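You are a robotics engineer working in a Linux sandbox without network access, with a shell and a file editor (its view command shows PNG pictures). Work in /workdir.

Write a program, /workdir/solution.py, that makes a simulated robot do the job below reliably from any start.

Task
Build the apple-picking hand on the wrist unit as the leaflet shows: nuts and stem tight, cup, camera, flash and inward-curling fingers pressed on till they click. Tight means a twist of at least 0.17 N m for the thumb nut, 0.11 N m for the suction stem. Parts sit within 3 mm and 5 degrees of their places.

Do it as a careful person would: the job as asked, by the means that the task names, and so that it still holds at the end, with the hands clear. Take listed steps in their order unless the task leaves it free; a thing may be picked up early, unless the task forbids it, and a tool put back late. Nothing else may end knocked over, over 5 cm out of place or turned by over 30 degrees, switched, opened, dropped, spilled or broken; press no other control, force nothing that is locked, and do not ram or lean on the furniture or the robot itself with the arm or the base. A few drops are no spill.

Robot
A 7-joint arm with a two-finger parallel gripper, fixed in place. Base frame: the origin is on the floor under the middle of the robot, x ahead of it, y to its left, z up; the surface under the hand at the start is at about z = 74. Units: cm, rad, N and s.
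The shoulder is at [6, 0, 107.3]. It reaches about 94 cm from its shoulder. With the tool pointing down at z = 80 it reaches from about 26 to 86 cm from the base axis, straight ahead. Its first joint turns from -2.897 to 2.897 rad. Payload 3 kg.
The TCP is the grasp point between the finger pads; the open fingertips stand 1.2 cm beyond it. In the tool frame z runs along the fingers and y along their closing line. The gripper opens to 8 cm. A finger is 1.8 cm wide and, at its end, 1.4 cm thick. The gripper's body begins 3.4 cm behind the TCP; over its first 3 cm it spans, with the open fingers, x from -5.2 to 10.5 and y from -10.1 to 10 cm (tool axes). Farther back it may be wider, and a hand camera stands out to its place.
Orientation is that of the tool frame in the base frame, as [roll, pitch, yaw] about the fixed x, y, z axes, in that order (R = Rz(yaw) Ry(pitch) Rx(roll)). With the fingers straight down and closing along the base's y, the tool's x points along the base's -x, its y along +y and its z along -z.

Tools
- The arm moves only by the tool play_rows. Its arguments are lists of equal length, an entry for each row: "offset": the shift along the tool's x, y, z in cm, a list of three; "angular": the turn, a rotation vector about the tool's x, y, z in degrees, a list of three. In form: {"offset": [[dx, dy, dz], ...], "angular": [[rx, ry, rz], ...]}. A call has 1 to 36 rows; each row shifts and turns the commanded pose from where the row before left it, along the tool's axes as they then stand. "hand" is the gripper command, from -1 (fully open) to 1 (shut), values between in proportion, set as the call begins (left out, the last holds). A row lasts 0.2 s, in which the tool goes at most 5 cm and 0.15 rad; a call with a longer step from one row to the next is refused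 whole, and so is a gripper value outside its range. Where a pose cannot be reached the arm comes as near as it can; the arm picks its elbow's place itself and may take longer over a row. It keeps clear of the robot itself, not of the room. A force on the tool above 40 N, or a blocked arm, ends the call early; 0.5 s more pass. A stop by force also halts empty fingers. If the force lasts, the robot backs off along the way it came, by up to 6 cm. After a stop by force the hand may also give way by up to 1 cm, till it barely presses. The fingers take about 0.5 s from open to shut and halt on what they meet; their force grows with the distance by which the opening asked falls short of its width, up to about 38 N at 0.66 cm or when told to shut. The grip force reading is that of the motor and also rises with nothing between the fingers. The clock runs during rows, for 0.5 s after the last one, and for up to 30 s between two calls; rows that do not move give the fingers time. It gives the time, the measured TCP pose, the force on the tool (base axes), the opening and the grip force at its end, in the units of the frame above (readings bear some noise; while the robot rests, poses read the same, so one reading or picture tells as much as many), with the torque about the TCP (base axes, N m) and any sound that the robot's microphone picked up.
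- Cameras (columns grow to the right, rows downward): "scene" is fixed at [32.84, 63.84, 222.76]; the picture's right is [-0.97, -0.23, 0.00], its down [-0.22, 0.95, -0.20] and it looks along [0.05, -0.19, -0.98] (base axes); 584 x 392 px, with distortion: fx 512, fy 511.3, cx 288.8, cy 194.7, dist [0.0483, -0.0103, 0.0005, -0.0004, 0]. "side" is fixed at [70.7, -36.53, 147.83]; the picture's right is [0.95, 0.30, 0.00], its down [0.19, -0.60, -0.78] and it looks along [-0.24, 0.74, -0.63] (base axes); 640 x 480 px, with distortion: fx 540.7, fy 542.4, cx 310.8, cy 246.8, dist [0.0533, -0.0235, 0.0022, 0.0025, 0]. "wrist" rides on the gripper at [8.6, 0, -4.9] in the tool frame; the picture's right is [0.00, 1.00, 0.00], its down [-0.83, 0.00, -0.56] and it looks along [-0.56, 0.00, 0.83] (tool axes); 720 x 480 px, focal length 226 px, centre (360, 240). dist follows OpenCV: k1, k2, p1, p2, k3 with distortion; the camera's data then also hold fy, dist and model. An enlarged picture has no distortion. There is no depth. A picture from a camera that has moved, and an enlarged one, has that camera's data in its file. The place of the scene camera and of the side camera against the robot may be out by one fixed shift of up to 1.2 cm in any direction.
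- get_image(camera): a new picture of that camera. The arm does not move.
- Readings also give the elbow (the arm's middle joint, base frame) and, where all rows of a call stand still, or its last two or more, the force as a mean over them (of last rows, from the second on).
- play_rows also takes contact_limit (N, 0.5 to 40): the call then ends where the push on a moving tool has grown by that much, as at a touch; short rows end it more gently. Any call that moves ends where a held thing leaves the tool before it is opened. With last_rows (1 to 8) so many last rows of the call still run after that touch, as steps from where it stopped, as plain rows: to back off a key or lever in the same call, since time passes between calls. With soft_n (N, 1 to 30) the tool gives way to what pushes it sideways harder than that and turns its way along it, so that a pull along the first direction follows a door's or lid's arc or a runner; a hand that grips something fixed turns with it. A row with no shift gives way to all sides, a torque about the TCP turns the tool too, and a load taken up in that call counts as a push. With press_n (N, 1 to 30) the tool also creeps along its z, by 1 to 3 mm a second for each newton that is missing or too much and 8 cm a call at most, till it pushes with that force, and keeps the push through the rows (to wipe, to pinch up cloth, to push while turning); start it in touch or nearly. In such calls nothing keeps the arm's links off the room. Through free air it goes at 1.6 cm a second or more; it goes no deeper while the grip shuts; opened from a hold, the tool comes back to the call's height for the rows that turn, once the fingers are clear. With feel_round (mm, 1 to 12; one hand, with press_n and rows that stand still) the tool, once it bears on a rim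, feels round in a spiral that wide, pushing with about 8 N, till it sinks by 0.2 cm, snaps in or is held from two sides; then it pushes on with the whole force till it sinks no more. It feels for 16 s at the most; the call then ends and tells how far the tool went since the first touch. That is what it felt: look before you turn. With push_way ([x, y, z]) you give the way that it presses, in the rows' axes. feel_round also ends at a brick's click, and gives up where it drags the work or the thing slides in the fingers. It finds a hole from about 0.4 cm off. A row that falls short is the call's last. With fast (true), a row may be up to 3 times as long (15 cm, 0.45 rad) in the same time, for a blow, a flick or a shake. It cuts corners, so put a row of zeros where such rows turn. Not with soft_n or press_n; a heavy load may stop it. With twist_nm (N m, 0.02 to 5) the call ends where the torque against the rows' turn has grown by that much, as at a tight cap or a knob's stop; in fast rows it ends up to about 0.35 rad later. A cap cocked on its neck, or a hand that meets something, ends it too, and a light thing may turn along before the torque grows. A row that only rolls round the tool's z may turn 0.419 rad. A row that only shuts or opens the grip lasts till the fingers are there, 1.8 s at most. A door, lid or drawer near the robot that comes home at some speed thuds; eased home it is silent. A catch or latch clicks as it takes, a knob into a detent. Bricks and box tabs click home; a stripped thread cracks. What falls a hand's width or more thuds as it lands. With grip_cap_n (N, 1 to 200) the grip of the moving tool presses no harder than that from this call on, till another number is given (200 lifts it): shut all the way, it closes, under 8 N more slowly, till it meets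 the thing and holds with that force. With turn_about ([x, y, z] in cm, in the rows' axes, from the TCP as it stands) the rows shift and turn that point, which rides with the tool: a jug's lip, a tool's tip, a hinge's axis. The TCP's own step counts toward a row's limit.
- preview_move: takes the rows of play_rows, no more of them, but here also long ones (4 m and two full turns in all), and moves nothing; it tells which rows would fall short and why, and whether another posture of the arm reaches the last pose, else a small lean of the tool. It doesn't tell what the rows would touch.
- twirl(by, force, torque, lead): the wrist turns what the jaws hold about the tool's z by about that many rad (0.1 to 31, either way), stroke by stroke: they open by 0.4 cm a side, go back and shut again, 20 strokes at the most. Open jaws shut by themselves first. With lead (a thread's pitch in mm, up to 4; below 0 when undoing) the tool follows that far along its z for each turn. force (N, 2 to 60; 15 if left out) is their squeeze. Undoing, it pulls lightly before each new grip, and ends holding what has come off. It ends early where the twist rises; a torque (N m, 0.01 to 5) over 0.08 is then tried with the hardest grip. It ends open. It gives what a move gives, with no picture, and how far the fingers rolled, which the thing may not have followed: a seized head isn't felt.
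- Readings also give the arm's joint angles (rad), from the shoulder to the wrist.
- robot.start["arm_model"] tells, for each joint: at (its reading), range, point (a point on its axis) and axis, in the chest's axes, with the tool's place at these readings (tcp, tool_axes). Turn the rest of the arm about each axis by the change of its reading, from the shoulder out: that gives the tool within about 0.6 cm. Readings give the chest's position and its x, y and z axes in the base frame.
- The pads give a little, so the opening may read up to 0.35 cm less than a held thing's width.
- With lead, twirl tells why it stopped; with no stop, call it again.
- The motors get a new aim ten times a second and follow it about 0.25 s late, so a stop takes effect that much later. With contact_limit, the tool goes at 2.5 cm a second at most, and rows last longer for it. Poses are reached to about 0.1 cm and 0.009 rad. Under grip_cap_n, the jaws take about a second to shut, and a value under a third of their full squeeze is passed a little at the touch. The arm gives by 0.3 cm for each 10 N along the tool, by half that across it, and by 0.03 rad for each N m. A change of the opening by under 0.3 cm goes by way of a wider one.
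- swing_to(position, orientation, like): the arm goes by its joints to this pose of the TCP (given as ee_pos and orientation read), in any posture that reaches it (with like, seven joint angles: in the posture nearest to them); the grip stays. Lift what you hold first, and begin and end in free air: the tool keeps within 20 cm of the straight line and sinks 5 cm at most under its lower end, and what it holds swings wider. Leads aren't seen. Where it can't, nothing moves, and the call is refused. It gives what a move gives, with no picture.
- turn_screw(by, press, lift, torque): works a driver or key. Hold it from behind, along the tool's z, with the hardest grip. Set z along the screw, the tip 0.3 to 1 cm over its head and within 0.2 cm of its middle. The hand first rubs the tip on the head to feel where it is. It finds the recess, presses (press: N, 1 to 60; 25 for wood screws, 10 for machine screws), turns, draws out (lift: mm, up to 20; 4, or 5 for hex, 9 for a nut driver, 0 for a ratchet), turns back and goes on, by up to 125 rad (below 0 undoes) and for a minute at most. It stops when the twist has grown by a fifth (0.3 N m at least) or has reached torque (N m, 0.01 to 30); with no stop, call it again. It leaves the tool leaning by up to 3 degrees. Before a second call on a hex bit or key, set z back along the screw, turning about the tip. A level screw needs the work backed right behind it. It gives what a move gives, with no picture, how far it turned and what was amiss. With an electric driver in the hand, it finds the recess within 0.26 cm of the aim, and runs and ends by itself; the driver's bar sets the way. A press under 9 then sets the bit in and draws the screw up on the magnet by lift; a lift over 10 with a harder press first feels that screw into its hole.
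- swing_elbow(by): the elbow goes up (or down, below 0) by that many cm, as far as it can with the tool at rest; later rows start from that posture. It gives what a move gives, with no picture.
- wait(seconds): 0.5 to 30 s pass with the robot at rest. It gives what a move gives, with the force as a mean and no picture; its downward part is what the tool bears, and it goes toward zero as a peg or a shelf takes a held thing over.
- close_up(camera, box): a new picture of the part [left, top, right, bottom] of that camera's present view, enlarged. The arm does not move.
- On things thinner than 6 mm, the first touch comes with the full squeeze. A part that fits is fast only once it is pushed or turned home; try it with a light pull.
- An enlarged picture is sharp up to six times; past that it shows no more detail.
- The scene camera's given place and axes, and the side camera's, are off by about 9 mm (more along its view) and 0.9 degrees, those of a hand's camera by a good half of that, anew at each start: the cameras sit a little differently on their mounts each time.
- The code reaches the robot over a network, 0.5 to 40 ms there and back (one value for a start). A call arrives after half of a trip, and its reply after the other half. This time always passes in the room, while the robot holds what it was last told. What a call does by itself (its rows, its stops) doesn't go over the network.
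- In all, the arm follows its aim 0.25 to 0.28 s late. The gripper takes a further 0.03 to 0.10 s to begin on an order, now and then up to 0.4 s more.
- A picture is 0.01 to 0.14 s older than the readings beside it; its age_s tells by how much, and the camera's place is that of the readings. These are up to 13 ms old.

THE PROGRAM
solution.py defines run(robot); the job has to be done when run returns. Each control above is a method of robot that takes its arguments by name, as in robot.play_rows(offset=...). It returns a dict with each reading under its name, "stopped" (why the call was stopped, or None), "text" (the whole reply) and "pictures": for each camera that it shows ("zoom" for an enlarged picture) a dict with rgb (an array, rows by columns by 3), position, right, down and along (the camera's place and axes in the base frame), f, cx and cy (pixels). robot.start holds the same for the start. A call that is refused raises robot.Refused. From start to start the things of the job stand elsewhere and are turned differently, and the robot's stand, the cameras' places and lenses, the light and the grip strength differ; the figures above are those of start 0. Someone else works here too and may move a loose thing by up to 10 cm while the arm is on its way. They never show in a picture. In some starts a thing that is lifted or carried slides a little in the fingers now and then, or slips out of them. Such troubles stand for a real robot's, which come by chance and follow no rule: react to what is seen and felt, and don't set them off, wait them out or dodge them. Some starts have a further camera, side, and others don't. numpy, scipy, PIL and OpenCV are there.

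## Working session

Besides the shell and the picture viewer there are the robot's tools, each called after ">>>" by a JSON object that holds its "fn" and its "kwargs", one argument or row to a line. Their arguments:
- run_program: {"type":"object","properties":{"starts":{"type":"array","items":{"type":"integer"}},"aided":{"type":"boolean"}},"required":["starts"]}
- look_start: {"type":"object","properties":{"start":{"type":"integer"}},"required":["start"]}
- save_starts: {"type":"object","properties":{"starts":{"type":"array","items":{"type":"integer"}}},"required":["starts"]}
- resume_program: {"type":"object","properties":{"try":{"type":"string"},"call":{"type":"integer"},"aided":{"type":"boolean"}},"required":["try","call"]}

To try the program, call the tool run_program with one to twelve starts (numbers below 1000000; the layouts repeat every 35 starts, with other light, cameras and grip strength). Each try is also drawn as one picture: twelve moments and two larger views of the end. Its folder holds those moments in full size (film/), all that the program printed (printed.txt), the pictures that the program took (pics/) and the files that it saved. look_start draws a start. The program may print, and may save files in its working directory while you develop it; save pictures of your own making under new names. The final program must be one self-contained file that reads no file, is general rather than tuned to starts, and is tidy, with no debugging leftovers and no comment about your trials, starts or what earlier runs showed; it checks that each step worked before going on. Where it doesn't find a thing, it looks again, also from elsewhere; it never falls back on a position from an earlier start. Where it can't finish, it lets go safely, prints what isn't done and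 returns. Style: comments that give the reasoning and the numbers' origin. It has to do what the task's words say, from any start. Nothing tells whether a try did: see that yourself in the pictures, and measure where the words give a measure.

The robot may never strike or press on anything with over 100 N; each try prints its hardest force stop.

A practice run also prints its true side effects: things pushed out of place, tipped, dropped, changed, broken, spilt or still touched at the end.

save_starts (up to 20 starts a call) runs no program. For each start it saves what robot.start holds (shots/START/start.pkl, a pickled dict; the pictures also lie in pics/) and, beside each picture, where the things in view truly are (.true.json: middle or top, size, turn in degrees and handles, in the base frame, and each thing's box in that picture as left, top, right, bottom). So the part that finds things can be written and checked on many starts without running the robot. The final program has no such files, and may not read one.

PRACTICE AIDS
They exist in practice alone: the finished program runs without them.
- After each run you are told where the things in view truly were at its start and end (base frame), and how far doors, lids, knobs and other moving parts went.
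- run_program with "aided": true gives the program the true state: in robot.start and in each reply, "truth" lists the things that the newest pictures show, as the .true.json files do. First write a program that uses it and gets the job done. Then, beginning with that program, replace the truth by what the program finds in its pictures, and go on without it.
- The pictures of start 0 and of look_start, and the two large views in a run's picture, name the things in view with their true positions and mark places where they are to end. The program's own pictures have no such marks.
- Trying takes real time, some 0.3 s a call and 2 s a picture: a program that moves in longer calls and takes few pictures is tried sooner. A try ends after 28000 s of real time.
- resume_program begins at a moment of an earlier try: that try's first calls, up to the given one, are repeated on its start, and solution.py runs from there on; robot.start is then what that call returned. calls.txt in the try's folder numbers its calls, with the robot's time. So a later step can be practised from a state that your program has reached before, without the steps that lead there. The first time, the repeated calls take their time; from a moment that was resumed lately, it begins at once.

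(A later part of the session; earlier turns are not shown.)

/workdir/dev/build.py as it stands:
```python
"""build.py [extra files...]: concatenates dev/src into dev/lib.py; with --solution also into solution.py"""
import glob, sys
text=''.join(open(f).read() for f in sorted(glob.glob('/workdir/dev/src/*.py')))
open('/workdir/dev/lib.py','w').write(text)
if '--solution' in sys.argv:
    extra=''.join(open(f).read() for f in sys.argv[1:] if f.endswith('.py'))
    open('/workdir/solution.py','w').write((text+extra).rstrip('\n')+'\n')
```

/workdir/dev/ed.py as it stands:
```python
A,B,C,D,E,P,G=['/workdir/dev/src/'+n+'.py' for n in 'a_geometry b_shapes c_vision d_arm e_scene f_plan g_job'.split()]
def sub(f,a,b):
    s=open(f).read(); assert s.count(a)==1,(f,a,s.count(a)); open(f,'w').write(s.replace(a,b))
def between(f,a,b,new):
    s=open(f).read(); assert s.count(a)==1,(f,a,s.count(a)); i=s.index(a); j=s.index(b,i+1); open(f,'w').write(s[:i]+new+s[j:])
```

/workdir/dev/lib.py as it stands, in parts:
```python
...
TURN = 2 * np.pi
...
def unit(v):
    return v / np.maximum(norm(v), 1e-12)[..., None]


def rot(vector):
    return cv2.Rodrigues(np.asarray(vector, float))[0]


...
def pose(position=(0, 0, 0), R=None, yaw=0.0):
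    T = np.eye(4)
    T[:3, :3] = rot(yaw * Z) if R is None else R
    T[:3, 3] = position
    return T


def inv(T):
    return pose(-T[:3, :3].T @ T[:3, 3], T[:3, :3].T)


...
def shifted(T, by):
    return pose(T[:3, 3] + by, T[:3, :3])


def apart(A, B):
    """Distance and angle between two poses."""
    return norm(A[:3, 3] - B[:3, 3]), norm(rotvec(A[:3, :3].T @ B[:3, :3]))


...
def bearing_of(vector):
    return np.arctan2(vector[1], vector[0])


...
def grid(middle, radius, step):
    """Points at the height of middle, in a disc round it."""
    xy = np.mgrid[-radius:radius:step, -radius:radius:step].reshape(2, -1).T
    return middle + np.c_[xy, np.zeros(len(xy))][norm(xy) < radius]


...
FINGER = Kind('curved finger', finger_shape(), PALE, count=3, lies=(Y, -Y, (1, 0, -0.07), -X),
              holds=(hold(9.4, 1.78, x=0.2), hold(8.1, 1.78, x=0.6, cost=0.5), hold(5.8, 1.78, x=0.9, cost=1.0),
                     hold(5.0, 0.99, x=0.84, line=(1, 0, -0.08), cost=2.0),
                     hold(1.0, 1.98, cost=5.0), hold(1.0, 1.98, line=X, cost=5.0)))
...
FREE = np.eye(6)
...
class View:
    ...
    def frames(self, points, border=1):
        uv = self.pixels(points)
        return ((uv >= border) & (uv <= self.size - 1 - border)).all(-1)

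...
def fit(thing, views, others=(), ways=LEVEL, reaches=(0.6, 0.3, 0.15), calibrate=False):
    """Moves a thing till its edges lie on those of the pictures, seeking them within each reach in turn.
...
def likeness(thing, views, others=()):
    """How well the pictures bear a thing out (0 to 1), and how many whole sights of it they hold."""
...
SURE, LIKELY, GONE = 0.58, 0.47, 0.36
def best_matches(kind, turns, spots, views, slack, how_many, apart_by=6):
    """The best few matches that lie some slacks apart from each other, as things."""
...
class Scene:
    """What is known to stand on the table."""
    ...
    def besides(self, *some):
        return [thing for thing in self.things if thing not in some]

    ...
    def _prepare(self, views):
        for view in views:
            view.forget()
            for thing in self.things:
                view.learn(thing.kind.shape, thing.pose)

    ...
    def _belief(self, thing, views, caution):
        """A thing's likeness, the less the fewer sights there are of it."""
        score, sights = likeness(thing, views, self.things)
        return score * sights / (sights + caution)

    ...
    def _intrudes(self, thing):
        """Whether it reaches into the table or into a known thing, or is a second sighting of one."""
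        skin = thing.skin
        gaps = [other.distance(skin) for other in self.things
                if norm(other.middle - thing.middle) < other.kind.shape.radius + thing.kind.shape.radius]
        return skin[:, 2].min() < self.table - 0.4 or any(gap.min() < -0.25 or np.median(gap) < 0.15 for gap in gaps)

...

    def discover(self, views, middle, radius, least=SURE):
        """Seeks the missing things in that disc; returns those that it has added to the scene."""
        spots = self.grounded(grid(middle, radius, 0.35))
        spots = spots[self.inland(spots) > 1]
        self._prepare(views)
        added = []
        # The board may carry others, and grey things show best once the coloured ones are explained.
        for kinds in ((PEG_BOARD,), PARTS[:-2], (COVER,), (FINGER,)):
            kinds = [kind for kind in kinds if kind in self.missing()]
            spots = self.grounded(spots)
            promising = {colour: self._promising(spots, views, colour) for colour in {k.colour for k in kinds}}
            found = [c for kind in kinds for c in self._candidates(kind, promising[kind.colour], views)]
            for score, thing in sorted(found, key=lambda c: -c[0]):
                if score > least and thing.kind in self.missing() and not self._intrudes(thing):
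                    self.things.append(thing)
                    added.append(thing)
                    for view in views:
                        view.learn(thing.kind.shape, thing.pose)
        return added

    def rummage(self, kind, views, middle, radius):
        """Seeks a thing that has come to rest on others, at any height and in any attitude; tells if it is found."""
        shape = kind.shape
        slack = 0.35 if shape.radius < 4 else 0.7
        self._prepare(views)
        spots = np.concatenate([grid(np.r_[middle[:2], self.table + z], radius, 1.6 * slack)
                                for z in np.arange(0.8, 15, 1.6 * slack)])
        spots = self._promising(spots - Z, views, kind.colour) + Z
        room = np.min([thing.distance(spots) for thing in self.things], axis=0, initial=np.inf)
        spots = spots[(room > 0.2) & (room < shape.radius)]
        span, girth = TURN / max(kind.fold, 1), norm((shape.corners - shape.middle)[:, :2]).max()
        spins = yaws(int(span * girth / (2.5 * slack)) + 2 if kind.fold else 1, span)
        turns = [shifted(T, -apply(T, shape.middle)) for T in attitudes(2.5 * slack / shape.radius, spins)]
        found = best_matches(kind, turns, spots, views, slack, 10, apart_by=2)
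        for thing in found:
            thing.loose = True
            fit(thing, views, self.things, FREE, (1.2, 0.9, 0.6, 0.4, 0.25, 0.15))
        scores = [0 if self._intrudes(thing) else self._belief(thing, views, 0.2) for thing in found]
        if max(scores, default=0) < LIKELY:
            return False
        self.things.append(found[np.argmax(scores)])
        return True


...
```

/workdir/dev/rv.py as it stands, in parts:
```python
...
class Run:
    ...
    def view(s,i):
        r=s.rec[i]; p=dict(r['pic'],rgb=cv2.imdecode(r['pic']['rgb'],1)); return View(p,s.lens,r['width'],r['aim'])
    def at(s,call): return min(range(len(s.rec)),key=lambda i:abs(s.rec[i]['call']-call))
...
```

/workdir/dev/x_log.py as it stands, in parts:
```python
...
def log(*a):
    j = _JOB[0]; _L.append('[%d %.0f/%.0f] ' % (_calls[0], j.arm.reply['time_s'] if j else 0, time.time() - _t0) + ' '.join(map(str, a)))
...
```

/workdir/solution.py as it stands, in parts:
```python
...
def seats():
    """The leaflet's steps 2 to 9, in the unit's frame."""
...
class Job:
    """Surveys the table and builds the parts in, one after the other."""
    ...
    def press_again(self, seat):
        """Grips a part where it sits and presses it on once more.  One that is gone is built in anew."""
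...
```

```bash
cd /workdir; grep -n -A48 "^def best_fit" dev/src/c_vision.py; grep -n -E "^(SURE|LEVEL|FREE|SLIDE|RAISED)" dev/src/*.py; cat dev/t_v.py
```

```text
252:def best_fit(kind, starts, views, others, ways, enough=1.0):
253-    """Fits a thing from each of those poses till one is good enough; gives the best likeness, sights and pose."""
254-    best = (-1.0, 0.0, None)
255-    for start in starts:
256-        trial = Thing(kind, start)
257-        fit(trial, views, others, ways, (0.5, 0.3, 0.15, 0.1))
258-        best = max(best, (*likeness(trial, views, others), trial.pose), key=lambda entry: entry[0])
259-        if best[0] > enough:
260-            break
261-    return best
262-
263-
264-def matches(kind, turns, spots, views, slack):
265-    """Tries a kind of thing in each of those poses on each spot; gives the best for each spot.
266-
267-    Edges count within slack cm.  Returns the scores and the poses.
268-    """
269-    shape = kind.shape
270-    scores, chosen = np.zeros(len(spots)), np.zeros(len(spots), int)
271-    tiles = np.unique(np.floor(spots[:, :2] / 10), axis=0, return_inverse=True)[1].ravel()
272-    for tile in np.unique(tiles):               # within a tile the same points show
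273-        j = np.flatnonzero(tiles == tile)
274-        here, middle = spots[j], spots[j].mean(0)
275-        near = [(view, view.ridges(slack)) for view in views if view.frames(here).any()]
276-        for k, T in enumerate(turns):
277-            sums = np.zeros((4, len(j)))
278-            for view, ridges in near:
279-                e, f = shape.outlook(apply(inv(T), view.eye - middle))
280-                points, n = apply(T, np.r_[shape.edge[e], shape.face[f]]), len(e)
281-                normal = view.across(points[:n] + middle, shape.along[e] @ T[:3, :3].T)
282-                bins = np.round(np.arctan2(normal[:, 1], normal[:, 0]) * BINS / np.pi).astype(int) % BINS
283-                v, u, shown = view.sample(here, points)
284-                edges = ridges[bins, v[:, :n], u[:, :n]] * shown[:, :n]
285-                colours = AGREEMENT[shape.colour[f], view.classes[v[:, n:], u[:, n:]]] * shown[:, n:]
286-                sums += edges.mean(1) / 255, shown[:, :n].mean(1), colours.mean(1), shown[:, n:].mean(1)
287-            score = sums[0] / (sums[1] + 0.2) * sums[2] / (sums[3] + 0.2)      # a glimpse proves little
288-            better = score > scores[j]
289-            scores[j[better]], chosen[j[better]] = score[better], k
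290-    return scores, [shifted(turns[k], spot) for k, spot in zip(chosen, spots)]
291-
292-
dev/src/c_vision.py:18:SLIDE = np.eye(6)[[0, 1]]
dev/src/c_vision.py:19:LEVEL = np.eye(6)[[0, 1, 5]]
dev/src/c_vision.py:20:RAISED = np.eye(6)[[0, 1, 2, 5]]
dev/src/c_vision.py:21:FREE = np.eye(6)
dev/src/e_scene.py:4:SURE, LIKELY, GONE = 0.58, 0.47, 0.36
"""t_v.py RUN CALL...: pictures of a dev run with the believed things drawn in"""
from rv import *
R=Run(sys.argv[1]); ims=[]
for c in map(int,sys.argv[2:]):
    i=R.at(c); v=R.view(i); ims+=overlay([v],[t for t in R.things(i) if t.kind is not LEAFLET],None,w=520)
sheet(ims,'/tmp/v.png',3)
```

```bash
cd /workdir/dev; cat rv.py; grep -n -A42 "^def fit(" src/c_vision.py
```

```text
"""Replays a dev run's pictures: load(run) -> (data, lens, list of (record, View maker))"""
from dbg import *
K={k.name:k for k in PARTS+(UNIT,LEAFLET,PEG_BOARD)}
class Run:
    def __init__(s,run):
        s.d=pickle.load(open(sorted(glob.glob(f'/workdir/runs/{run}*/dev.pkl'))[-1],'rb')); s.rec=s.d['views']
        s.lens=Lens(s.d['mount'].copy(),list(s.d['offsets']))
    def view(s,i):
        r=s.rec[i]; p=dict(r['pic'],rgb=cv2.imdecode(r['pic']['rgb'],1)); return View(p,s.lens,r['width'],r['aim'])
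    def at(s,call): return min(range(len(s.rec)),key=lambda i:abs(s.rec[i]['call']-call))
    def things(s,i): return [Thing(K[n],p.copy(),l) for n,p,l,h in s.rec[i]['things']]
    def surveyed(s): return [Thing(K[n],p.copy(),l) for n,p,l in s.d['ck'][0]['things']]
186:def fit(thing, views, others=(), ways=LEVEL, reaches=(0.6, 0.3, 0.15), calibrate=False):
187-    """Moves a thing till its edges lie on those of the pictures, seeking them within each reach in turn.
188-
189-    With calibrate, the camera's mount is fitted along with it.
190-    """
191-    for reach in reaches:
192-        rates, offsets, worths, wide, fine = [], [], [], [], []
193-        for view in views:
194-            lines = edge_lines(thing, view, others, reach)
195-            if lines is None:
196-                continue
197-            points, normal, pixels, scale, offset, worth = lines
198-            q = view.local(points)
199-            # How far each point moves across its edge, in pixels, for a shift in the camera's axes.
200-            slant = (normal * q[:, :2]).sum(1) / q[:, 2]
201-            pull = np.c_[normal, -slant] * view.f / q[:, 2:]
202-            push = pull @ view.pose[:3, :3].T
203-            rate = np.c_[push, np.cross(points - thing.middle, push)] @ ways.T
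204-            rates.append(np.c_[rate, -pull, -np.cross(q, pull)] if calibrate else rate)
205-            offsets.append(offset)
206-            worths.append(worth)
207-            wide.append(np.full(len(q), pixels / 2))
208-            fine.append(np.full(len(q), max(0.8, pixels / 6, 0.012 * scale)))   # models hold to 0.012 cm
209-        if not rates:
210-            return
211-        J, offset, worth, wide, fine = map(np.concatenate, (rates, offsets, worths, wide, fine))
212-        # Damping keeps still what the pictures leave open; a turn is weighed by the thing's size.
213-        stiffness = norm(ways * np.repeat((1, thing.kind.shape.radius), 3))
214-        damping = np.diag(np.r_[stiffness, (1, 1, 1, 30, 30, 30)][:J.shape[1]] ** 2) * 5 / reach ** 2
215-        x = np.zeros(J.shape[1])
216-        for share in np.linspace(0, 1, 12):     # each point trusts near edges more and more
217-            sigma = wide ** (1 - share) * fine ** share
218-            weight = worth * np.exp(-((offset - (J @ x)[:, None]) / sigma[:, None]) ** 2 / 2)
219-            total = weight.sum(1)
220-            goal = (weight * offset).sum(1) / np.maximum(total, 1e-9)
221-            weighted = J.T * (total / (total + 0.2) / sigma ** 2)
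222-            x = np.linalg.solve(weighted @ J + damping, weighted @ goal)
223-        move, middle = x[:len(ways)] @ ways, thing.middle
224-        thing.pose = pose(middle + move[:3], rot(move[3:])) @ pose(-middle) @ thing.pose
225-        if calibrate:
226-            views[0].lens.mount = views[0].lens.mount @ pose(x[-6:-3], rot(x[-3:]))
227-            for view in views:
228-                view.refresh()
```

```bash
cd /workdir/dev; export OMP_NUM_THREADS=1 OPENBLAS_NUM_THREADS=1; cat > t_lean.py <<'E'
from rv import *
import time
np.set_printoptions(precision=2, suppress=True, linewidth=200)
def show(S,T):
    Q=inv(S.unit.pose)@T; return '%s y%.1f t%.1f' % (Q[:3, 3], np.degrees(bearing_of(Q[:3, 0])), np.degrees(np.arccos(min(1, abs(Q[2, 2])))))
def lean(S,thing,views):
    middle, axis = thing.middle, thing.pose[:3, 2]
    level = unit(np.cross(axis, Z)); shape=thing.kind.shape
    turns = [pose(R=rot(swing*Z)@rot(tilt*level)@rot(roll*axis)) @ shifted(thing.pose,-middle) for swing,tilt,roll in itertools.product((-.15,0,.15),(0,.3,-.3,.6,-.6),np.arange(6)*TURN/6)]
    spots = np.concatenate([grid(middle+z*Z,1.5,0.6) for z in np.arange(0,shape.radius*0.7,0.6)])
    found=best_matches(thing.kind,turns,spots,views,0.5,4,apart_by=2)
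    for t in found: fit(t,views,S.besides(thing),FREE,(1.2,0.9,0.6,0.4,0.25,0.15))
    return [(likeness(t,views,S.besides(thing))[0],t) for t in found]
for run,calls in (('033_start59',range(3,30)),('033_start24',range(3,30)),('033_start59',(709,711,713)),('033_start59',(730,732,734))):
    R=Run(run); idx=[i for i,r in enumerate(R.rec) if r['call'] in calls]
    things=R.things(idx[-1]+1); S=Scene(things[0]); S.things=things; S.outline=R.d['ck'][0]['outline']
    th=[t for t in things if t.kind is FINGER and not t.upright][0]
    views=[R.view(i) for i in idx]
    if len(views)>3:
        keep=[]; 
        for j,i in enumerate(idx):
            if j==0 or apart(R.rec[i]['at'],R.rec[idx[j-1]]['at'])[0]>1: keep.append(views[j])
        views=keep
    S.things=S.besides(th); S._prepare(views); views=[v for v in views if v.frames(th.middle)]
    print(run,len(views),show(S,th.pose),likeness(th,views,S.things))
    t0=time.time()
    for sc,t in lean(S,th,views): print('    ',round(sc,2),show(S,t.pose),S._intrudes(t))
    print('   %.1fs'%(time.time()-t0)); t0=time.time()
    r=S.rummage(FINGER,views,th.middle,2); print('   rummage',r,show(S,S.things[-1].pose),likeness(S.things[-1],views,S.things[:-1]),'%.1fs'%(time.time()-t0))
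E
python3 t_lean.py
```

```text
033_start59 4 [18.29 15.1   1.34] y-146.1 t84.3 (np.float64(0.6257934548919402), np.float64(2.707000698059092))
     0.8 [18.31 15.36  1.26] y64.1 t68.1 False
     0.63 [18.3  15.09  1.36] y-147.7 t85.0 False
     0.53 [18.19 15.3   1.28] y14.0 t68.7 False
     0.8 [18.31 15.36  1.26] y64.1 t68.1 False
   1.5s
   rummage True [18.31 15.36  1.26] y64.1 t68.1 (np.float64(0.8056799406984001), np.float64(2.9406097419204835)) 4.0s
033_start24 4 [18.37 14.89  1.38] y-150.0 t85.8 (np.float64(0.6337005503822156), np.float64(2.4843143256013747))
     0.8 [18.3  15.33  1.25] y64.8 t67.7 False
     0.63 [18.33 14.91  1.38] y-149.1 t85.2 False
     0.64 [18.33 14.92  1.37] y-148.9 t85.1 False
     0.8 [18.3  15.33  1.25] y64.8 t67.7 False
   1.3s
   rummage True [18.3  15.33  1.25] y64.8 t67.7 (np.float64(0.8010958575318335), np.float64(2.718146718146718)) 3.5sTraceback (most recent call last):
  File "/workdir/dev/t_lean.py", line 17, in <module>
    th=[t for t in things if t.kind is FINGER and not t.upright][0]
       ~~~~~~~~~~~~~~~~~~~~~~~~~~~~~~~~~~~~~~~~~~~~~~~~~~~~~~~~~^^^
IndexError: list index out of range
```

```bash
cd /workdir/dev; export OMP_NUM_THREADS=1 OPENBLAS_NUM_THREADS=1; cat > e2.py <<'E'
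from ed import *
s=open(E).read()
i=s.index("    def rummage(self"); body=s[i:]; s=s[:i]
body=body.replace('''    def rummage(self, kind, views, middle, radius):
        """Seeks a thing that has come to rest on others, at any height and in any attitude; tells if it is found."""
''','''    def _propped(self, kind, views, middle, radius):
        """The likeliest pose of that kind against other things, at any height and in any attitude, with its likeness."""
''')
j=body.index("        scores = [0 if self._intrudes")
body=body[:j]+'''        return max([(self._belief(thing, views, 0.2), thing) for thing in found if not self._intrudes(thing)],
                   key=lambda c: c[0], default=(0, None))

'''
k=s.index("    def discover(self")
s=s[:k]+body+s[k:]+'''    def rummage(self, kind, views, middle, radius):
        """Seeks a thing that has come to rest on others; tells whether it is found."""
        score, thing = self._propped(kind, views, middle, radius)
        if score > LIKELY:
            self.things.append(thing)
        return score > LIKELY


'''
open(E,'w').write(s)
sub(E,'''not self._intrudes(thing):
                    self.things.append(thing)
                    added.append(thing)
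''','''not self._intrudes(thing):
                    seeing = [view for view in views if view.frames(thing.middle)]
                    if not thing.upright and score < SURE + 0.1 and len(seeing) > 1:    # it may lean steeply
                        other_score, other = self._propped(thing.kind, seeing, thing.middle, 2)
                        thing = other if other_score > score + 0.1 else thing
                    self.things.append(thing)
                    added.append(thing)
''')
E
python3 e2.py; cd ..; python3 dev/build.py; cd dev; nproc; cat > t_lean2.py <<'E'
from rv import *
import time,re,multiprocessing as mp
np.set_printoptions(precision=2, suppress=True, linewidth=200)
def show(S,T):
    Q=inv(S.unit.pose)@T; return '%s y%.0f t%.0f' % (Q[:3, 3], np.degrees(bearing_of(Q[:3, 0])), np.degrees(np.arccos(min(1, abs(Q[2, 2])))))
def one(run):
    out=[]; R=None
    for l in open(f'/workdir/runs/{run}/log.txt'):
        m=re.match(r'\[(\d+) \S+ discover least (\S+) (.{1,8}) \[(.*?)\] y\S+ t(\S+) (\S+) \(',l)
        if m and float(m[5])>20 and float(m[6])<0.76 and int(m[1])>30:
            R=R or Run(run); c=int(m[1]); i=R.at(c)
            if R.rec[i-2]['call']<c-12: continue
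            things=R.things(i); S=Scene(things[0]); S.things=things; S.outline=R.d['ck'][0]['outline']
            views=[R.view(j) for j in (i-2,i-1,i)]; near=S.at(*map(float,m[4].split())); near[2]=S.table
            f=S._propped; got=[]
            def g(*a):
                t0=time.process_time(); r=f(*a); got.append('%.2f %s %.0fs'%(r[0],r[1] and show(S,r[1].pose),time.process_time()-t0)); return r
            S._propped=g
            r=S.discover(views,near,8,float(m[2]))
            out.append('%s %d was %s [%s] t%s %s | now %s | %s'%(run,c,m[3],m[4],m[5],m[6],[show(S,t.pose) for t in r],got))
    return out
runs=[p.split('/')[3] for p in sorted(glob.glob('/workdir/runs/0[23]*/log.txt')) if int(p.split('/')[3][:3])>=22]
with mp.Pool(4) as P:
    for o in P.imap(one,runs):
        for l in o: print(l[:230])
E
timeout 500 python3 t_lean2.py
```

```text
1
022_start3 853 was finger [ 21.04 -16.31   0.99] t90.0 0.75 | now ['[ 21.04 -16.31   0.99] y40 t90'] | []
024_start42 320 was mb nut [-32.34   8.68   0.54] t62.0 0.75 | now ['[-32.34   8.68   0.54] y-128 t62'] | []
031_start77 682 was on cup [-37.11  -7.72   0.89] t65.3 0.70 | now ['[-37.11  -7.72   0.89] y39 t65'] | ['0.00 None 0s']
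031_start82 317 was finger [ 38.01 -14.34   0.99] t85.9 0.74 | now ['[ 38.02 -14.34   0.99] y89 t86'] | []
031_start82 760 was finger [38.24 -5.95  0.99] t85.9 0.74 | now ['[38.24 -5.95  0.99] y92 t86'] | []
033_start59 713 was finger [18.2  14.98  1.26] t85.6 0.57 | now ['[18.29 15.33  1.23] y65 t68'] | ['0.78 [18.29 15.33  1.23] y65 t68 3s']
033_start59 734 was finger [18.42 15.07  1.36] t84.8 0.67 | now [] | []
```

```bash
cd /workdir; cat > dev/x_force.py <<'E'
def _mend2(self, f=Job.mend):
    f(self)
    if len(self.built) in (12, 15):
        for seat in seats()[9:12]:
            try: self.press_again(seat)
            except Trouble as t: print('FORCED', seat.kind.name, t)
        log('ALL', self.arm.catches); f(self)
Job.mend = _mend2
E
cat dev/x_log.py dev/x_force.py > dev/x_logforce.py; python3 dev/build.py --solution; python3 dev/lint.py | grep -v "unused  undefined  shadows"; cp solution.py bak/clean_1755.py; python3 dev/build.py --solution dev/x_logforce.py
```

```text
never read: ['_']
long: [1196] lines 2359
```

```bash
cd /workdir/dev; cat > e2.py <<'E'
from ed import *
sub(E,'"""The likeliest pose of that kind against other things, at any height and in any attitude, with its likeness."""','"""The likeliest such thing that rests on others, at any height and in any attitude, after its likeness."""')
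sub(E,'"""The likeliest such thing that rests on others, at any height and in any attitude, after its likeness."""','"""The best likeness and thing of that kind that rests on others, at any height and in any attitude."""')
E
python3 e2.py; cd ..; python3 dev/build.py --solution; python3 dev/lint.py | grep -v "unused  undefined  shadows"; cp solution.py bak/clean_1755.py; python3 dev/build.py --solution dev/x_logforce.py
```

```text
never read: ['_']
long: [] lines 2359
```

>>> {"fn": "run_program", "kwargs": {
  "starts": [94,129,55,57]
}}

```text
start 94: the program ran to its end; ended at 1254 s after 831 calls; force stops 0; side effects: none; picture: runs/034_start94/film.png
truly, at the start (base frame, cm): drive gear middle [34.9, 60.8, 74.8], turned 12.0 degrees; knuckle block middle [58.1, 52.3, 75.9], turned 126.0 degrees; knuckle block middle [52.6, 59.3, 75.9], turned 101.0 degrees; knuckle block middle [22.2, 53.8, 75.9], turned -50.0 degrees; three-armed cover middle [14.6, 65.2, 75.1], turned 172.0 degrees; thumb nut middle [56.1, 27.1, 75.2], turned -146.0 degrees; thumb nut middle [60.7, 14.7, 75.2], turned -159.0 degrees; thumb nut middle [41.8, 19.5, 75.2], turned -134.0 degrees; suction stem middle [43.5, 65.8, 75.6], turned 76.0 degrees; suction cup middle [6.4, 53.9, 75.4], turned 71.0 degrees; fruit camera middle [26.4, 41.9, 75.6], turned -74.0 degrees; flash head middle [58.2, 22.6, 75.6], turned -39.0 degrees; curved finger middle [72.7, 28.4, 79.4], turned -88.0 degrees; curved finger middle [73.0, 43.8, 77.3], turned 19.0 degrees; curved finger middle [48.6, 25.9, 79.4], turned 168.0 degrees
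truly, at the end (base frame, cm): drive gear middle [48.0, 41.0, 80.6], turned -17.0 degrees; knuckle block middle [50.6, 43.6, 81.7], turned 45.0 degrees; knuckle block middle [44.4, 42.0, 81.7], turned 165.0 degrees; knuckle block middle [49.0, 37.4, 81.7], turned -75.0 degrees; three-armed cover middle [49.2, 40.6, 82.5], turned 75.0 degrees; thumb nut middle [52.7, 39.8, 83.3], turned 152.0 degrees; thumb nut middle [44.7, 37.6, 83.3], turned -161.0 degrees; thumb nut middle [46.8, 45.6, 83.3], turned -160.0 degrees; suction stem middle [48.1, 41.0, 85.3], turned 98.0 degrees; suction cup middle [48.1, 41.0, 87.4], turned 27.0 degrees; fruit camera middle [41.2, 47.9, 80.3], turned 135.0 degrees; flash head middle [54.9, 34.2, 80.2], turned -39.0 degrees; curved finger middle [49.2, 36.6, 87.6], turned -75.0 degrees; curved finger middle [51.2, 44.2, 87.6], turned 45.0 degrees; curved finger middle [43.7, 42.2, 87.6], turned 165.0 degrees; peg board middle [71.7, 34.6, 75.1], turned -29.0 degrees
curved finger: a curved finger had to be found again
FORCED suction cup there is no room to grip it again
The hand is built.
robot 1254 s, real 1312 s, cpu 114 s, 831 calls, 131 pictures

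start 129: the program ran to its end; ended at 1186 s after 769 calls; force stops 0; side effects: none; picture: runs/034_start129/film.png
truly, at the start (base frame, cm): drive gear middle [34.9, 60.8, 74.8], turned 12.0 degrees; knuckle block middle [58.1, 52.3, 75.9], turned 126.0 degrees; knuckle block middle [52.6, 59.3, 75.9], turned 101.0 degrees; knuckle block middle [22.2, 53.8, 75.9], turned -50.0 degrees; three-armed cover middle [14.6, 65.2, 75.1], turned 172.0 degrees; thumb nut middle [56.1, 27.1, 75.2], turned -146.0 degrees; thumb nut middle [60.7, 14.7, 75.2], turned -159.0 degrees; thumb nut middle [41.8, 19.5, 75.2], turned -134.0 degrees; suction stem middle [43.5, 65.8, 75.6], turned 76.0 degrees; suction cup middle [6.4, 53.9, 75.4], turned 71.0 degrees; fruit camera middle [26.4, 41.9, 75.6], turned -74.0 degrees; flash head middle [58.2, 22.6, 75.6], turned -39.0 degrees; curved finger middle [72.7, 28.4, 79.4], turned -88.0 degrees; curved finger middle [73.0, 43.8, 77.3], turned 19.0 degrees; curved finger middle [48.6, 25.9, 79.4], turned 168.0 degrees
truly, at the end (base frame, cm): drive gear middle [48.1, 41.0, 80.6], turned -18.0 degrees; knuckle block middle [50.8, 43.7, 81.7], turned 45.0 degrees; knuckle block middle [44.4, 42.0, 81.7], turned 165.0 degrees; knuckle block middle [49.1, 37.4, 81.7], turned -75.0 degrees; three-armed cover middle [49.3, 40.7, 82.5], turned 75.0 degrees; thumb nut middle [52.7, 39.8, 83.3], turned 154.0 degrees; thumb nut middle [44.7, 37.6, 83.3], turned -158.0 degrees; thumb nut middle [46.8, 45.6, 83.3], turned -150.0 degrees; suction stem middle [48.1, 41.0, 85.3], turned 77.0 degrees; suction cup middle [48.1, 41.0, 87.4], turned 27.0 degrees; fruit camera middle [41.2, 47.9, 80.3], turned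 135.0 degrees; flash head middle [54.9, 34.2, 80.2], turned -38.0 degrees; curved finger middle [49.3, 36.6, 87.6], turned -76.0 degrees; curved finger middle [51.4, 44.3, 87.6], turned 45.0 degrees; curved finger middle [43.6, 42.2, 87.6], turned 165.0 degrees; peg board middle [71.7, 34.6, 75.1], turned -29.0 degrees
FORCED suction cup there is no room to grip it again
The hand is built.
robot 1186 s, real 1185 s, cpu 107 s, 769 calls, 126 pictures

start 55: the program ran to its end; ended at 1229 s after 805 calls; force stops 0; side effects: none; picture: runs/034_start55/film.png
truly, at the start (base frame, cm): drive gear middle [58.6, 39.9, 74.8], turned 35.0 degrees; knuckle block middle [62.3, 33.2, 75.9], turned -33.0 degrees; knuckle block middle [45.0, 29.5, 75.9], turned -22.0 degrees; knuckle block middle [42.7, 17.1, 75.9], turned -19.0 degrees; three-armed cover middle [72.9, 26.6, 75.1], turned -2.0 degrees; thumb nut middle [40.2, -12.2, 75.2], turned -47.0 degrees; thumb nut middle [75.8, -10.3, 75.2], turned 117.0 degrees; thumb nut middle [59.4, -24.5, 75.2], turned 121.0 degrees; suction stem middle [62.6, 59.1, 75.6], turned -9.0 degrees; suction cup middle [72.9, 42.4, 75.4], turned 168.0 degrees; fruit camera middle [46.3, -8.7, 75.6], turned -154.0 degrees; flash head middle [39.3, 3.7, 75.6], turned -34.0 degrees; curved finger middle [63.8, 13.2, 80.2], turned -23.0 degrees; curved finger middle [74.9, -3.2, 79.4], turned -159.0 degrees; curved finger middle [73.4, -10.2, 75.0], turned -123.0 degrees; peg board middle [58.6, -0.7, 75.1], turned -58.0 degrees
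truly, at the end (base frame, cm): drive gear middle [58.0, 20.0, 80.6], turned 66.0 degrees; knuckle block middle [61.6, 20.0, 81.7], turned 0.0 degrees; knuckle block middle [56.1, 16.7, 81.7], turned -120.0 degrees; knuckle block middle [56.2, 23.1, 81.7], turned 120.0 degrees; three-armed cover middle [56.7, 19.9, 82.5], turned -90.0 degrees; thumb nut middle [60.4, 24.2, 83.3], turned 22.0 degrees; thumb nut middle [60.4, 15.8, 83.3], turned 112.0 degrees; thumb nut middle [53.2, 20.0, 83.3], turned 118.0 degrees; suction stem middle [58.0, 20.0, 85.3], turned 10.0 degrees; suction cup middle [58.0, 20.0, 87.4], turned 154.0 degrees; fruit camera middle [58.0, 29.7, 80.3], turned -90.0 degrees; flash head middle [58.0, 10.3, 80.2], turned -109.0 degrees; curved finger middle [62.4, 20.0, 87.6], turned 0.0 degrees; curved finger middle [55.7, 16.0, 87.6], turned -119.0 degrees; curved finger middle [55.8, 23.8, 87.6], turned 120.0 degrees; peg board middle [58.6, -0.7, 75.1], turned -58.0 degrees
FORCED suction cup there is no room to grip it again
The hand is built.
robot 1229 s, real 1220 s, cpu 81 s, 805 calls, 130 pictures

start 57: the program ran to its end; ended at 1160 s after 764 calls; force stops 0; side effects: none; picture: runs/034_start57/film.png
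truly, at the start (base frame, cm): drive gear middle [75.4, 33.8, 74.8], turned 177.0 degrees; knuckle block middle [34.5, 49.5, 75.9], turned 41.0 degrees; knuckle block middle [36.6, 66.8, 75.9], turned 166.0 degrees; knuckle block middle [29.0, 51.9, 75.9], turned -125.0 degrees; three-armed cover middle [52.9, 64.0, 75.1], turned 52.0 degrees; thumb nut middle [61.1, 15.0, 75.2], turned -163.0 degrees; thumb nut middle [45.9, 31.8, 75.2], turned -96.0 degrees; thumb nut middle [79.8, 39.4, 75.2], turned -33.0 degrees; suction stem middle [39.0, 44.1, 75.6], turned 121.0 degrees; suction cup middle [24.0, 54.4, 75.4], turned -149.0 degrees; fruit camera middle [64.9, 48.3, 75.6], turned 65.0 degrees; flash head middle [71.9, 15.2, 75.6], turned -71.0 degrees; curved finger middle [59.1, 50.8, 79.4], turned 68.0 degrees; curved finger middle [87.1, 13.8, 79.4], turned -54.0 degrees; curved finger middle [72.8, 25.4, 79.4], turned -78.0 degrees
truly, at the end (base frame, cm): drive gear middle [58.7, 37.4, 80.6], turned -151.0 degrees; knuckle block middle [61.2, 40.0, 81.7], turned 45.0 degrees; knuckle block middle [59.7, 33.9, 81.7], turned -76.0 degrees; knuckle block middle [55.0, 38.4, 81.7], turned 165.0 degrees; three-armed cover middle [59.8, 37.1, 82.5], turned 75.0 degrees; thumb nut middle [55.3, 34.1, 83.3], turned 175.0 degrees; thumb nut middle [63.3, 36.2, 83.3], turned -69.0 degrees; thumb nut middle [57.4, 42.1, 83.3], turned -11.0 degrees; suction stem middle [58.7, 37.5, 85.3], turned 91.0 degrees; suction cup middle [58.7, 37.5, 87.4], turned 166.0 degrees; fruit camera middle [51.8, 44.3, 80.3], turned -45.0 degrees; flash head middle [65.5, 30.6, 80.2], turned -27.0 degrees; curved finger middle [61.7, 40.6, 87.6], turned 45.0 degrees; curved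 finger middle [59.9, 33.2, 87.6], turned -76.0 degrees; curved finger middle [54.2, 38.6, 87.6], turned 164.0 degrees
knuckle block: a knuckle block had to be found again
FORCED suction cup there is no room to grip it again
The hand is built.
robot 1160 s, real 1060 s, cpu 59 s, 764 calls, 121 pictures
```

```bash
cd /workdir; grep -c -E "blocked|pop" runs/034_start*/log.txt; grep -E "DRAG" runs/034_start*/log.txt | cut -c1-200; python3 dev/build.py --solution; python3 dev/lint.py | grep -v "unused  undefined  shadows"; cmp solution.py bak/clean_1755.py && echo same; grep -n -i -E "open\(|pickle|truth|debug|trial|\bstart [0-9]|\brun [0-9]|log\(|TODO" solution.py | head -20; sed -n 1,60p solution.py
```

```text
runs/034_start129/log.txt:2
runs/034_start55/log.txt:2
runs/034_start57/log.txt:1
runs/034_start94/log.txt:1
never read: ['_']
long: [] lines 2359
same
690:        trial = Thing(kind, start)
691:        fit(trial, views, others, ways, (0.5, 0.3, 0.15, 0.1))
692:        best = max(best, (*likeness(trial, views, others), trial.pose), key=lambda entry: entry[0])
"""Builds the apple-picking hand on the wrist unit, in the order of the leaflet.

The hand camera does all the seeing.  Every thing is described by a small solid
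model, and a thing is found by laying its model's edges and colours over the
pictures.  The unit is found first and serves as the target that calibrates the
camera's mount; then the table is surveyed.  Each part is looked at again before
it is gripped, in the fingers before it goes on, and in its place afterwards.

Lengths are in cm, angles in rad, forces in N; a pose is a 4 x 4 matrix.
"""
import contextlib
import functools
import itertools
from dataclasses import dataclass, field

import cv2
import numpy as np
from scipy.spatial import ConvexHull
from scipy.spatial.transform import Rotation

# ---------------------------------------------------------------- geometry

X, Y, Z = np.eye(3)
TURN = 2 * np.pi
DEG = np.pi / 180


def norm(v):
    return np.linalg.norm(v, axis=-1)


def unit(v):
    return v / np.maximum(norm(v), 1e-12)[..., None]


def rot(vector):
    return cv2.Rodrigues(np.asarray(vector, float))[0]


def rotvec(R):
    return Rotation.from_matrix(R).as_rotvec()


def rot_onto(a, b):
    """The shortest rotation that takes direction a to direction b."""
    axis = np.cross(a, b)
    return rot((unit(axis) if norm(axis) > 1e-9 else Y) * np.arctan2(norm(axis), a @ b))


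def pose(position=(0, 0, 0), R=None, yaw=0.0):
    T = np.eye(4)
    T[:3, :3] = rot(yaw * Z) if R is None else R
    T[:3, 3] = position
    return T


def inv(T):
    return pose(-T[:3, :3].T @ T[:3, 3], T[:3, :3].T)
```

```bash
cd /workdir; for r in runs/034_start*; do echo $r; grep -E -B2 -A3 "blocked|pop" $r/log.txt | cut -c1-150; grep -E "ALL" $r/log.txt; done
```

```text
runs/034_start129
[749 1151/1151]     . play offs=1 cont=5 -> [-9.84  0.05  6.78] y0.9 t45.0 F [-0.5  0.9  1.3] Tz -0.01 w 5.94 q7 -0.63 q3 0.20     
[749 1152/1151] homed True [ 0.06  0.04 -0.03]
[750 1152/1153]     . play offs=4 hand=1.0 -> [-9.84  0.05  6.77] y0.8 t45.0 F [-0.14 -0.04 -0.05] Tz -0.01 w 4.37 q7 -0.63 q3 0.20 pop [ 0.96  0.72  
[751 1154/1156]     . play offs=5 pres=20 -> [-9.84  0.05  6.77] y0.8 t45.0 F [-5.36 -2.9  17.88] Tz 0.00 w 4.37 q7 -0.63 q3 0.20 snap    
[752 1155/1157]     . play offs=1 -> [-9.83  0.05  6.77] y0.8 t45.0 F [-3.5 -0.7 12.9] Tz -0.03 w 4.37 q7 -0.63 q3 0.20 pop [ 0.96  0.72  0.2   1.78 -
[753 1156/1159]     . play offs=4 hand=-0.48 -> [-9.84  0.03  6.79] y0.8 t45.0 F [ 0.16 -0.08  0.37] Tz 0.01 w 5.95 q7 -0.63 q3 0.20 snap    
[754 1158/1161]     . play offs=1 cont=5 -> [-12.51  -0.13   9.23] y0.8 t45.0 F [ 0.2 -0.5  0.2] Tz 0.01 w 5.95 q7 -0.64 q3 0.22     
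[754 1161/1161] press_again None (0s)
[626 975/946] ALL 3
[767 1181/1182] ALL 6
runs/034_start55
[659 1022/993]     . play offs=1 cont=5 -> [-9.7   0.1   6.61] y1.1 t30.0 F [0.  0.2 0.4] Tz 0.01 w 5.96 q7 -0.55 q3 0.26     
[659 1023/993] homed True [0.02 0.03 0.01]
[660 1023/995]     . play offs=4 hand=1.0 -> [-9.7   0.08  6.58] y0.7 t30.0 F [-0.03 -0.18  0.02] Tz 0.01 w 4.35 q7 -0.54 q3 0.26 pop [ 0.4   0.72  0.
[661 1025/997]     . play offs=5 pres=20 -> [-9.7   0.07  6.6 ] y0.7 t30.0 F [-7.31 -1.92 18.76] Tz -0.01 w 4.35 q7 -0.54 q3 0.26 snap    
[662 1026/998]     . play offs=1 -> [-9.7   0.07  6.6 ] y0.6 t30.0 F [-2.4 -2.7 11.9] Tz -0.03 w 4.35 q7 -0.54 q3 0.26     
[663 1027/999]     . play offs=4 hand=-0.48 -> [-9.7   0.07  6.6 ] y0.6 t30.0 F [ 0.32 -0.11 -0.13] Tz -0.02 w 5.99 q7 -0.54 q3 0.26     
--
[782 1193/1182]     . play offs=1 cont=5 -> [-9.89  0.01  6.81] y0.6 t45.1 F [-0.5  0.2  0.4] Tz -0.02 w 5.97 q7 -0.47 q3 0.33     
[782 1194/1182] homed True [ 0.06 -0.05  0.  ]
[783 1194/1184]     . play offs=4 hand=1.0 -> [-9.87  0.04  6.79] y0.9 t45.1 F [0.23 0.06 0.28] Tz 0.02 w 4.35 q7 -0.47 q3 0.33 pop [ 0.43  0.86  0.33
[784 1196/1188]     . play offs=5 pres=20 -> [-9.87  0.05  6.79] y0.9 t45.1 F [-4.32  0.36 18.06] Tz -0.01 w 4.35 q7 -0.47 q3 0.33 snap    
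[785 1197/1189]     . play offs=1 -> [-9.87  0.05  6.79] y0.9 t45.1 F [-0.5  1.2 12.4] Tz -0.07 w 4.35 q7 -0.47 q3 0.33     
[786 1198/1193]     . play offs=4 hand=-0.48 -> [-9.87  0.05  6.79] y0.9 t45.1 F [-0.01 -0.14  0.03] Tz -0.02 w 5.95 q7 -0.47 q3 0.33     
[677 1048/1013] ALL 3
[803 1224/1216] ALL 6
runs/034_start57
[649 996/907]     . play offs=1 cont=5 -> [-9.69  0.16  8.28] y-179.7 t0.4 F [-0.3  0.2  0.2] Tz -0.01 w 5.95 q7 1.56 q3 0.01     
[649 997/907] homed True [-0.08  0.09  0.18]
[650 997/908]     . play offs=4 hand=1.0 -> [-9.7   0.11  8.25] y-179.4 t0.3 F [-2.33 -2.58  0.9 ] Tz -0.01 w 4.27 q7 1.55 q3 0.01 pop [ 0.76  0.62  0
[651 998/910]     . play offs=5 pres=20 -> [-9.7   0.09  8.25] y-179.4 t0.1 F [-8.57 -7.6  17.18] Tz 0.00 w 4.30 q7 1.55 q3 0.01 snap    
[652 1000/910]     . play offs=1 -> [-9.69  0.05  8.23] y-179.4 t0.2 F [-3.2 -3.1 10.4] Tz 0.01 w 4.24 q7 1.55 q3 0.01     
[653 1001/912]     . play offs=4 hand=-0.48 -> [-9.68  0.04  8.24] y-179.4 t0.2 F [ 0.   -0.11  0.13] Tz 0.00 w 5.98 q7 1.55 q3 0.01     
[667 1025/930] ALL 3
[762 1156/1058] ALL 6
runs/034_start94
[811 1220/1284]     . play offs=1 cont=5 -> [-9.77  0.11  6.83] y0.4 t44.9 F [-0.4  0.2  1.3] Tz 0.00 w 5.93 q7 -0.72 q3 -0.14     
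[811 1221/1284] homed True [0.1  0.07 0.02]
[812 1221/1285]     . play offs=4 hand=1.0 -> [-9.77  0.08  6.82] y0.3 t44.9 F [-0.6  -0.4   0.27] Tz 0.00 w 4.39 q7 -0.72 q3 -0.14 pop [ 1.25  0.71 -
[813 1222/1287]     . play offs=5 pres=20 -> [-9.77  0.08  6.82] y0.3 t44.9 F [-6.22 -5.56 18.49] Tz 0.01 w 4.39 q7 -0.72 q3 -0.14 snap    
[814 1224/1289]     . play offs=1 -> [-9.77  0.05  6.84] y0.3 t44.9 F [-2.1 -1.8 11.8] Tz 0.00 w 4.39 q7 -0.72 q3 -0.14     
[815 1225/1291]     . play offs=4 hand=-0.48 -> [-9.77  0.05  6.84] y0.3 t44.9 F [-0.18  0.    0.26] Tz -0.01 w 5.99 q7 -0.72 q3 -0.14     
[674 1012/1011] ALL 3
[829 1249/1310] ALL 6
```

```bash
cd /workdir; cmp solution.py bak/clean_1755.py && echo clean
```

```text
clean
```

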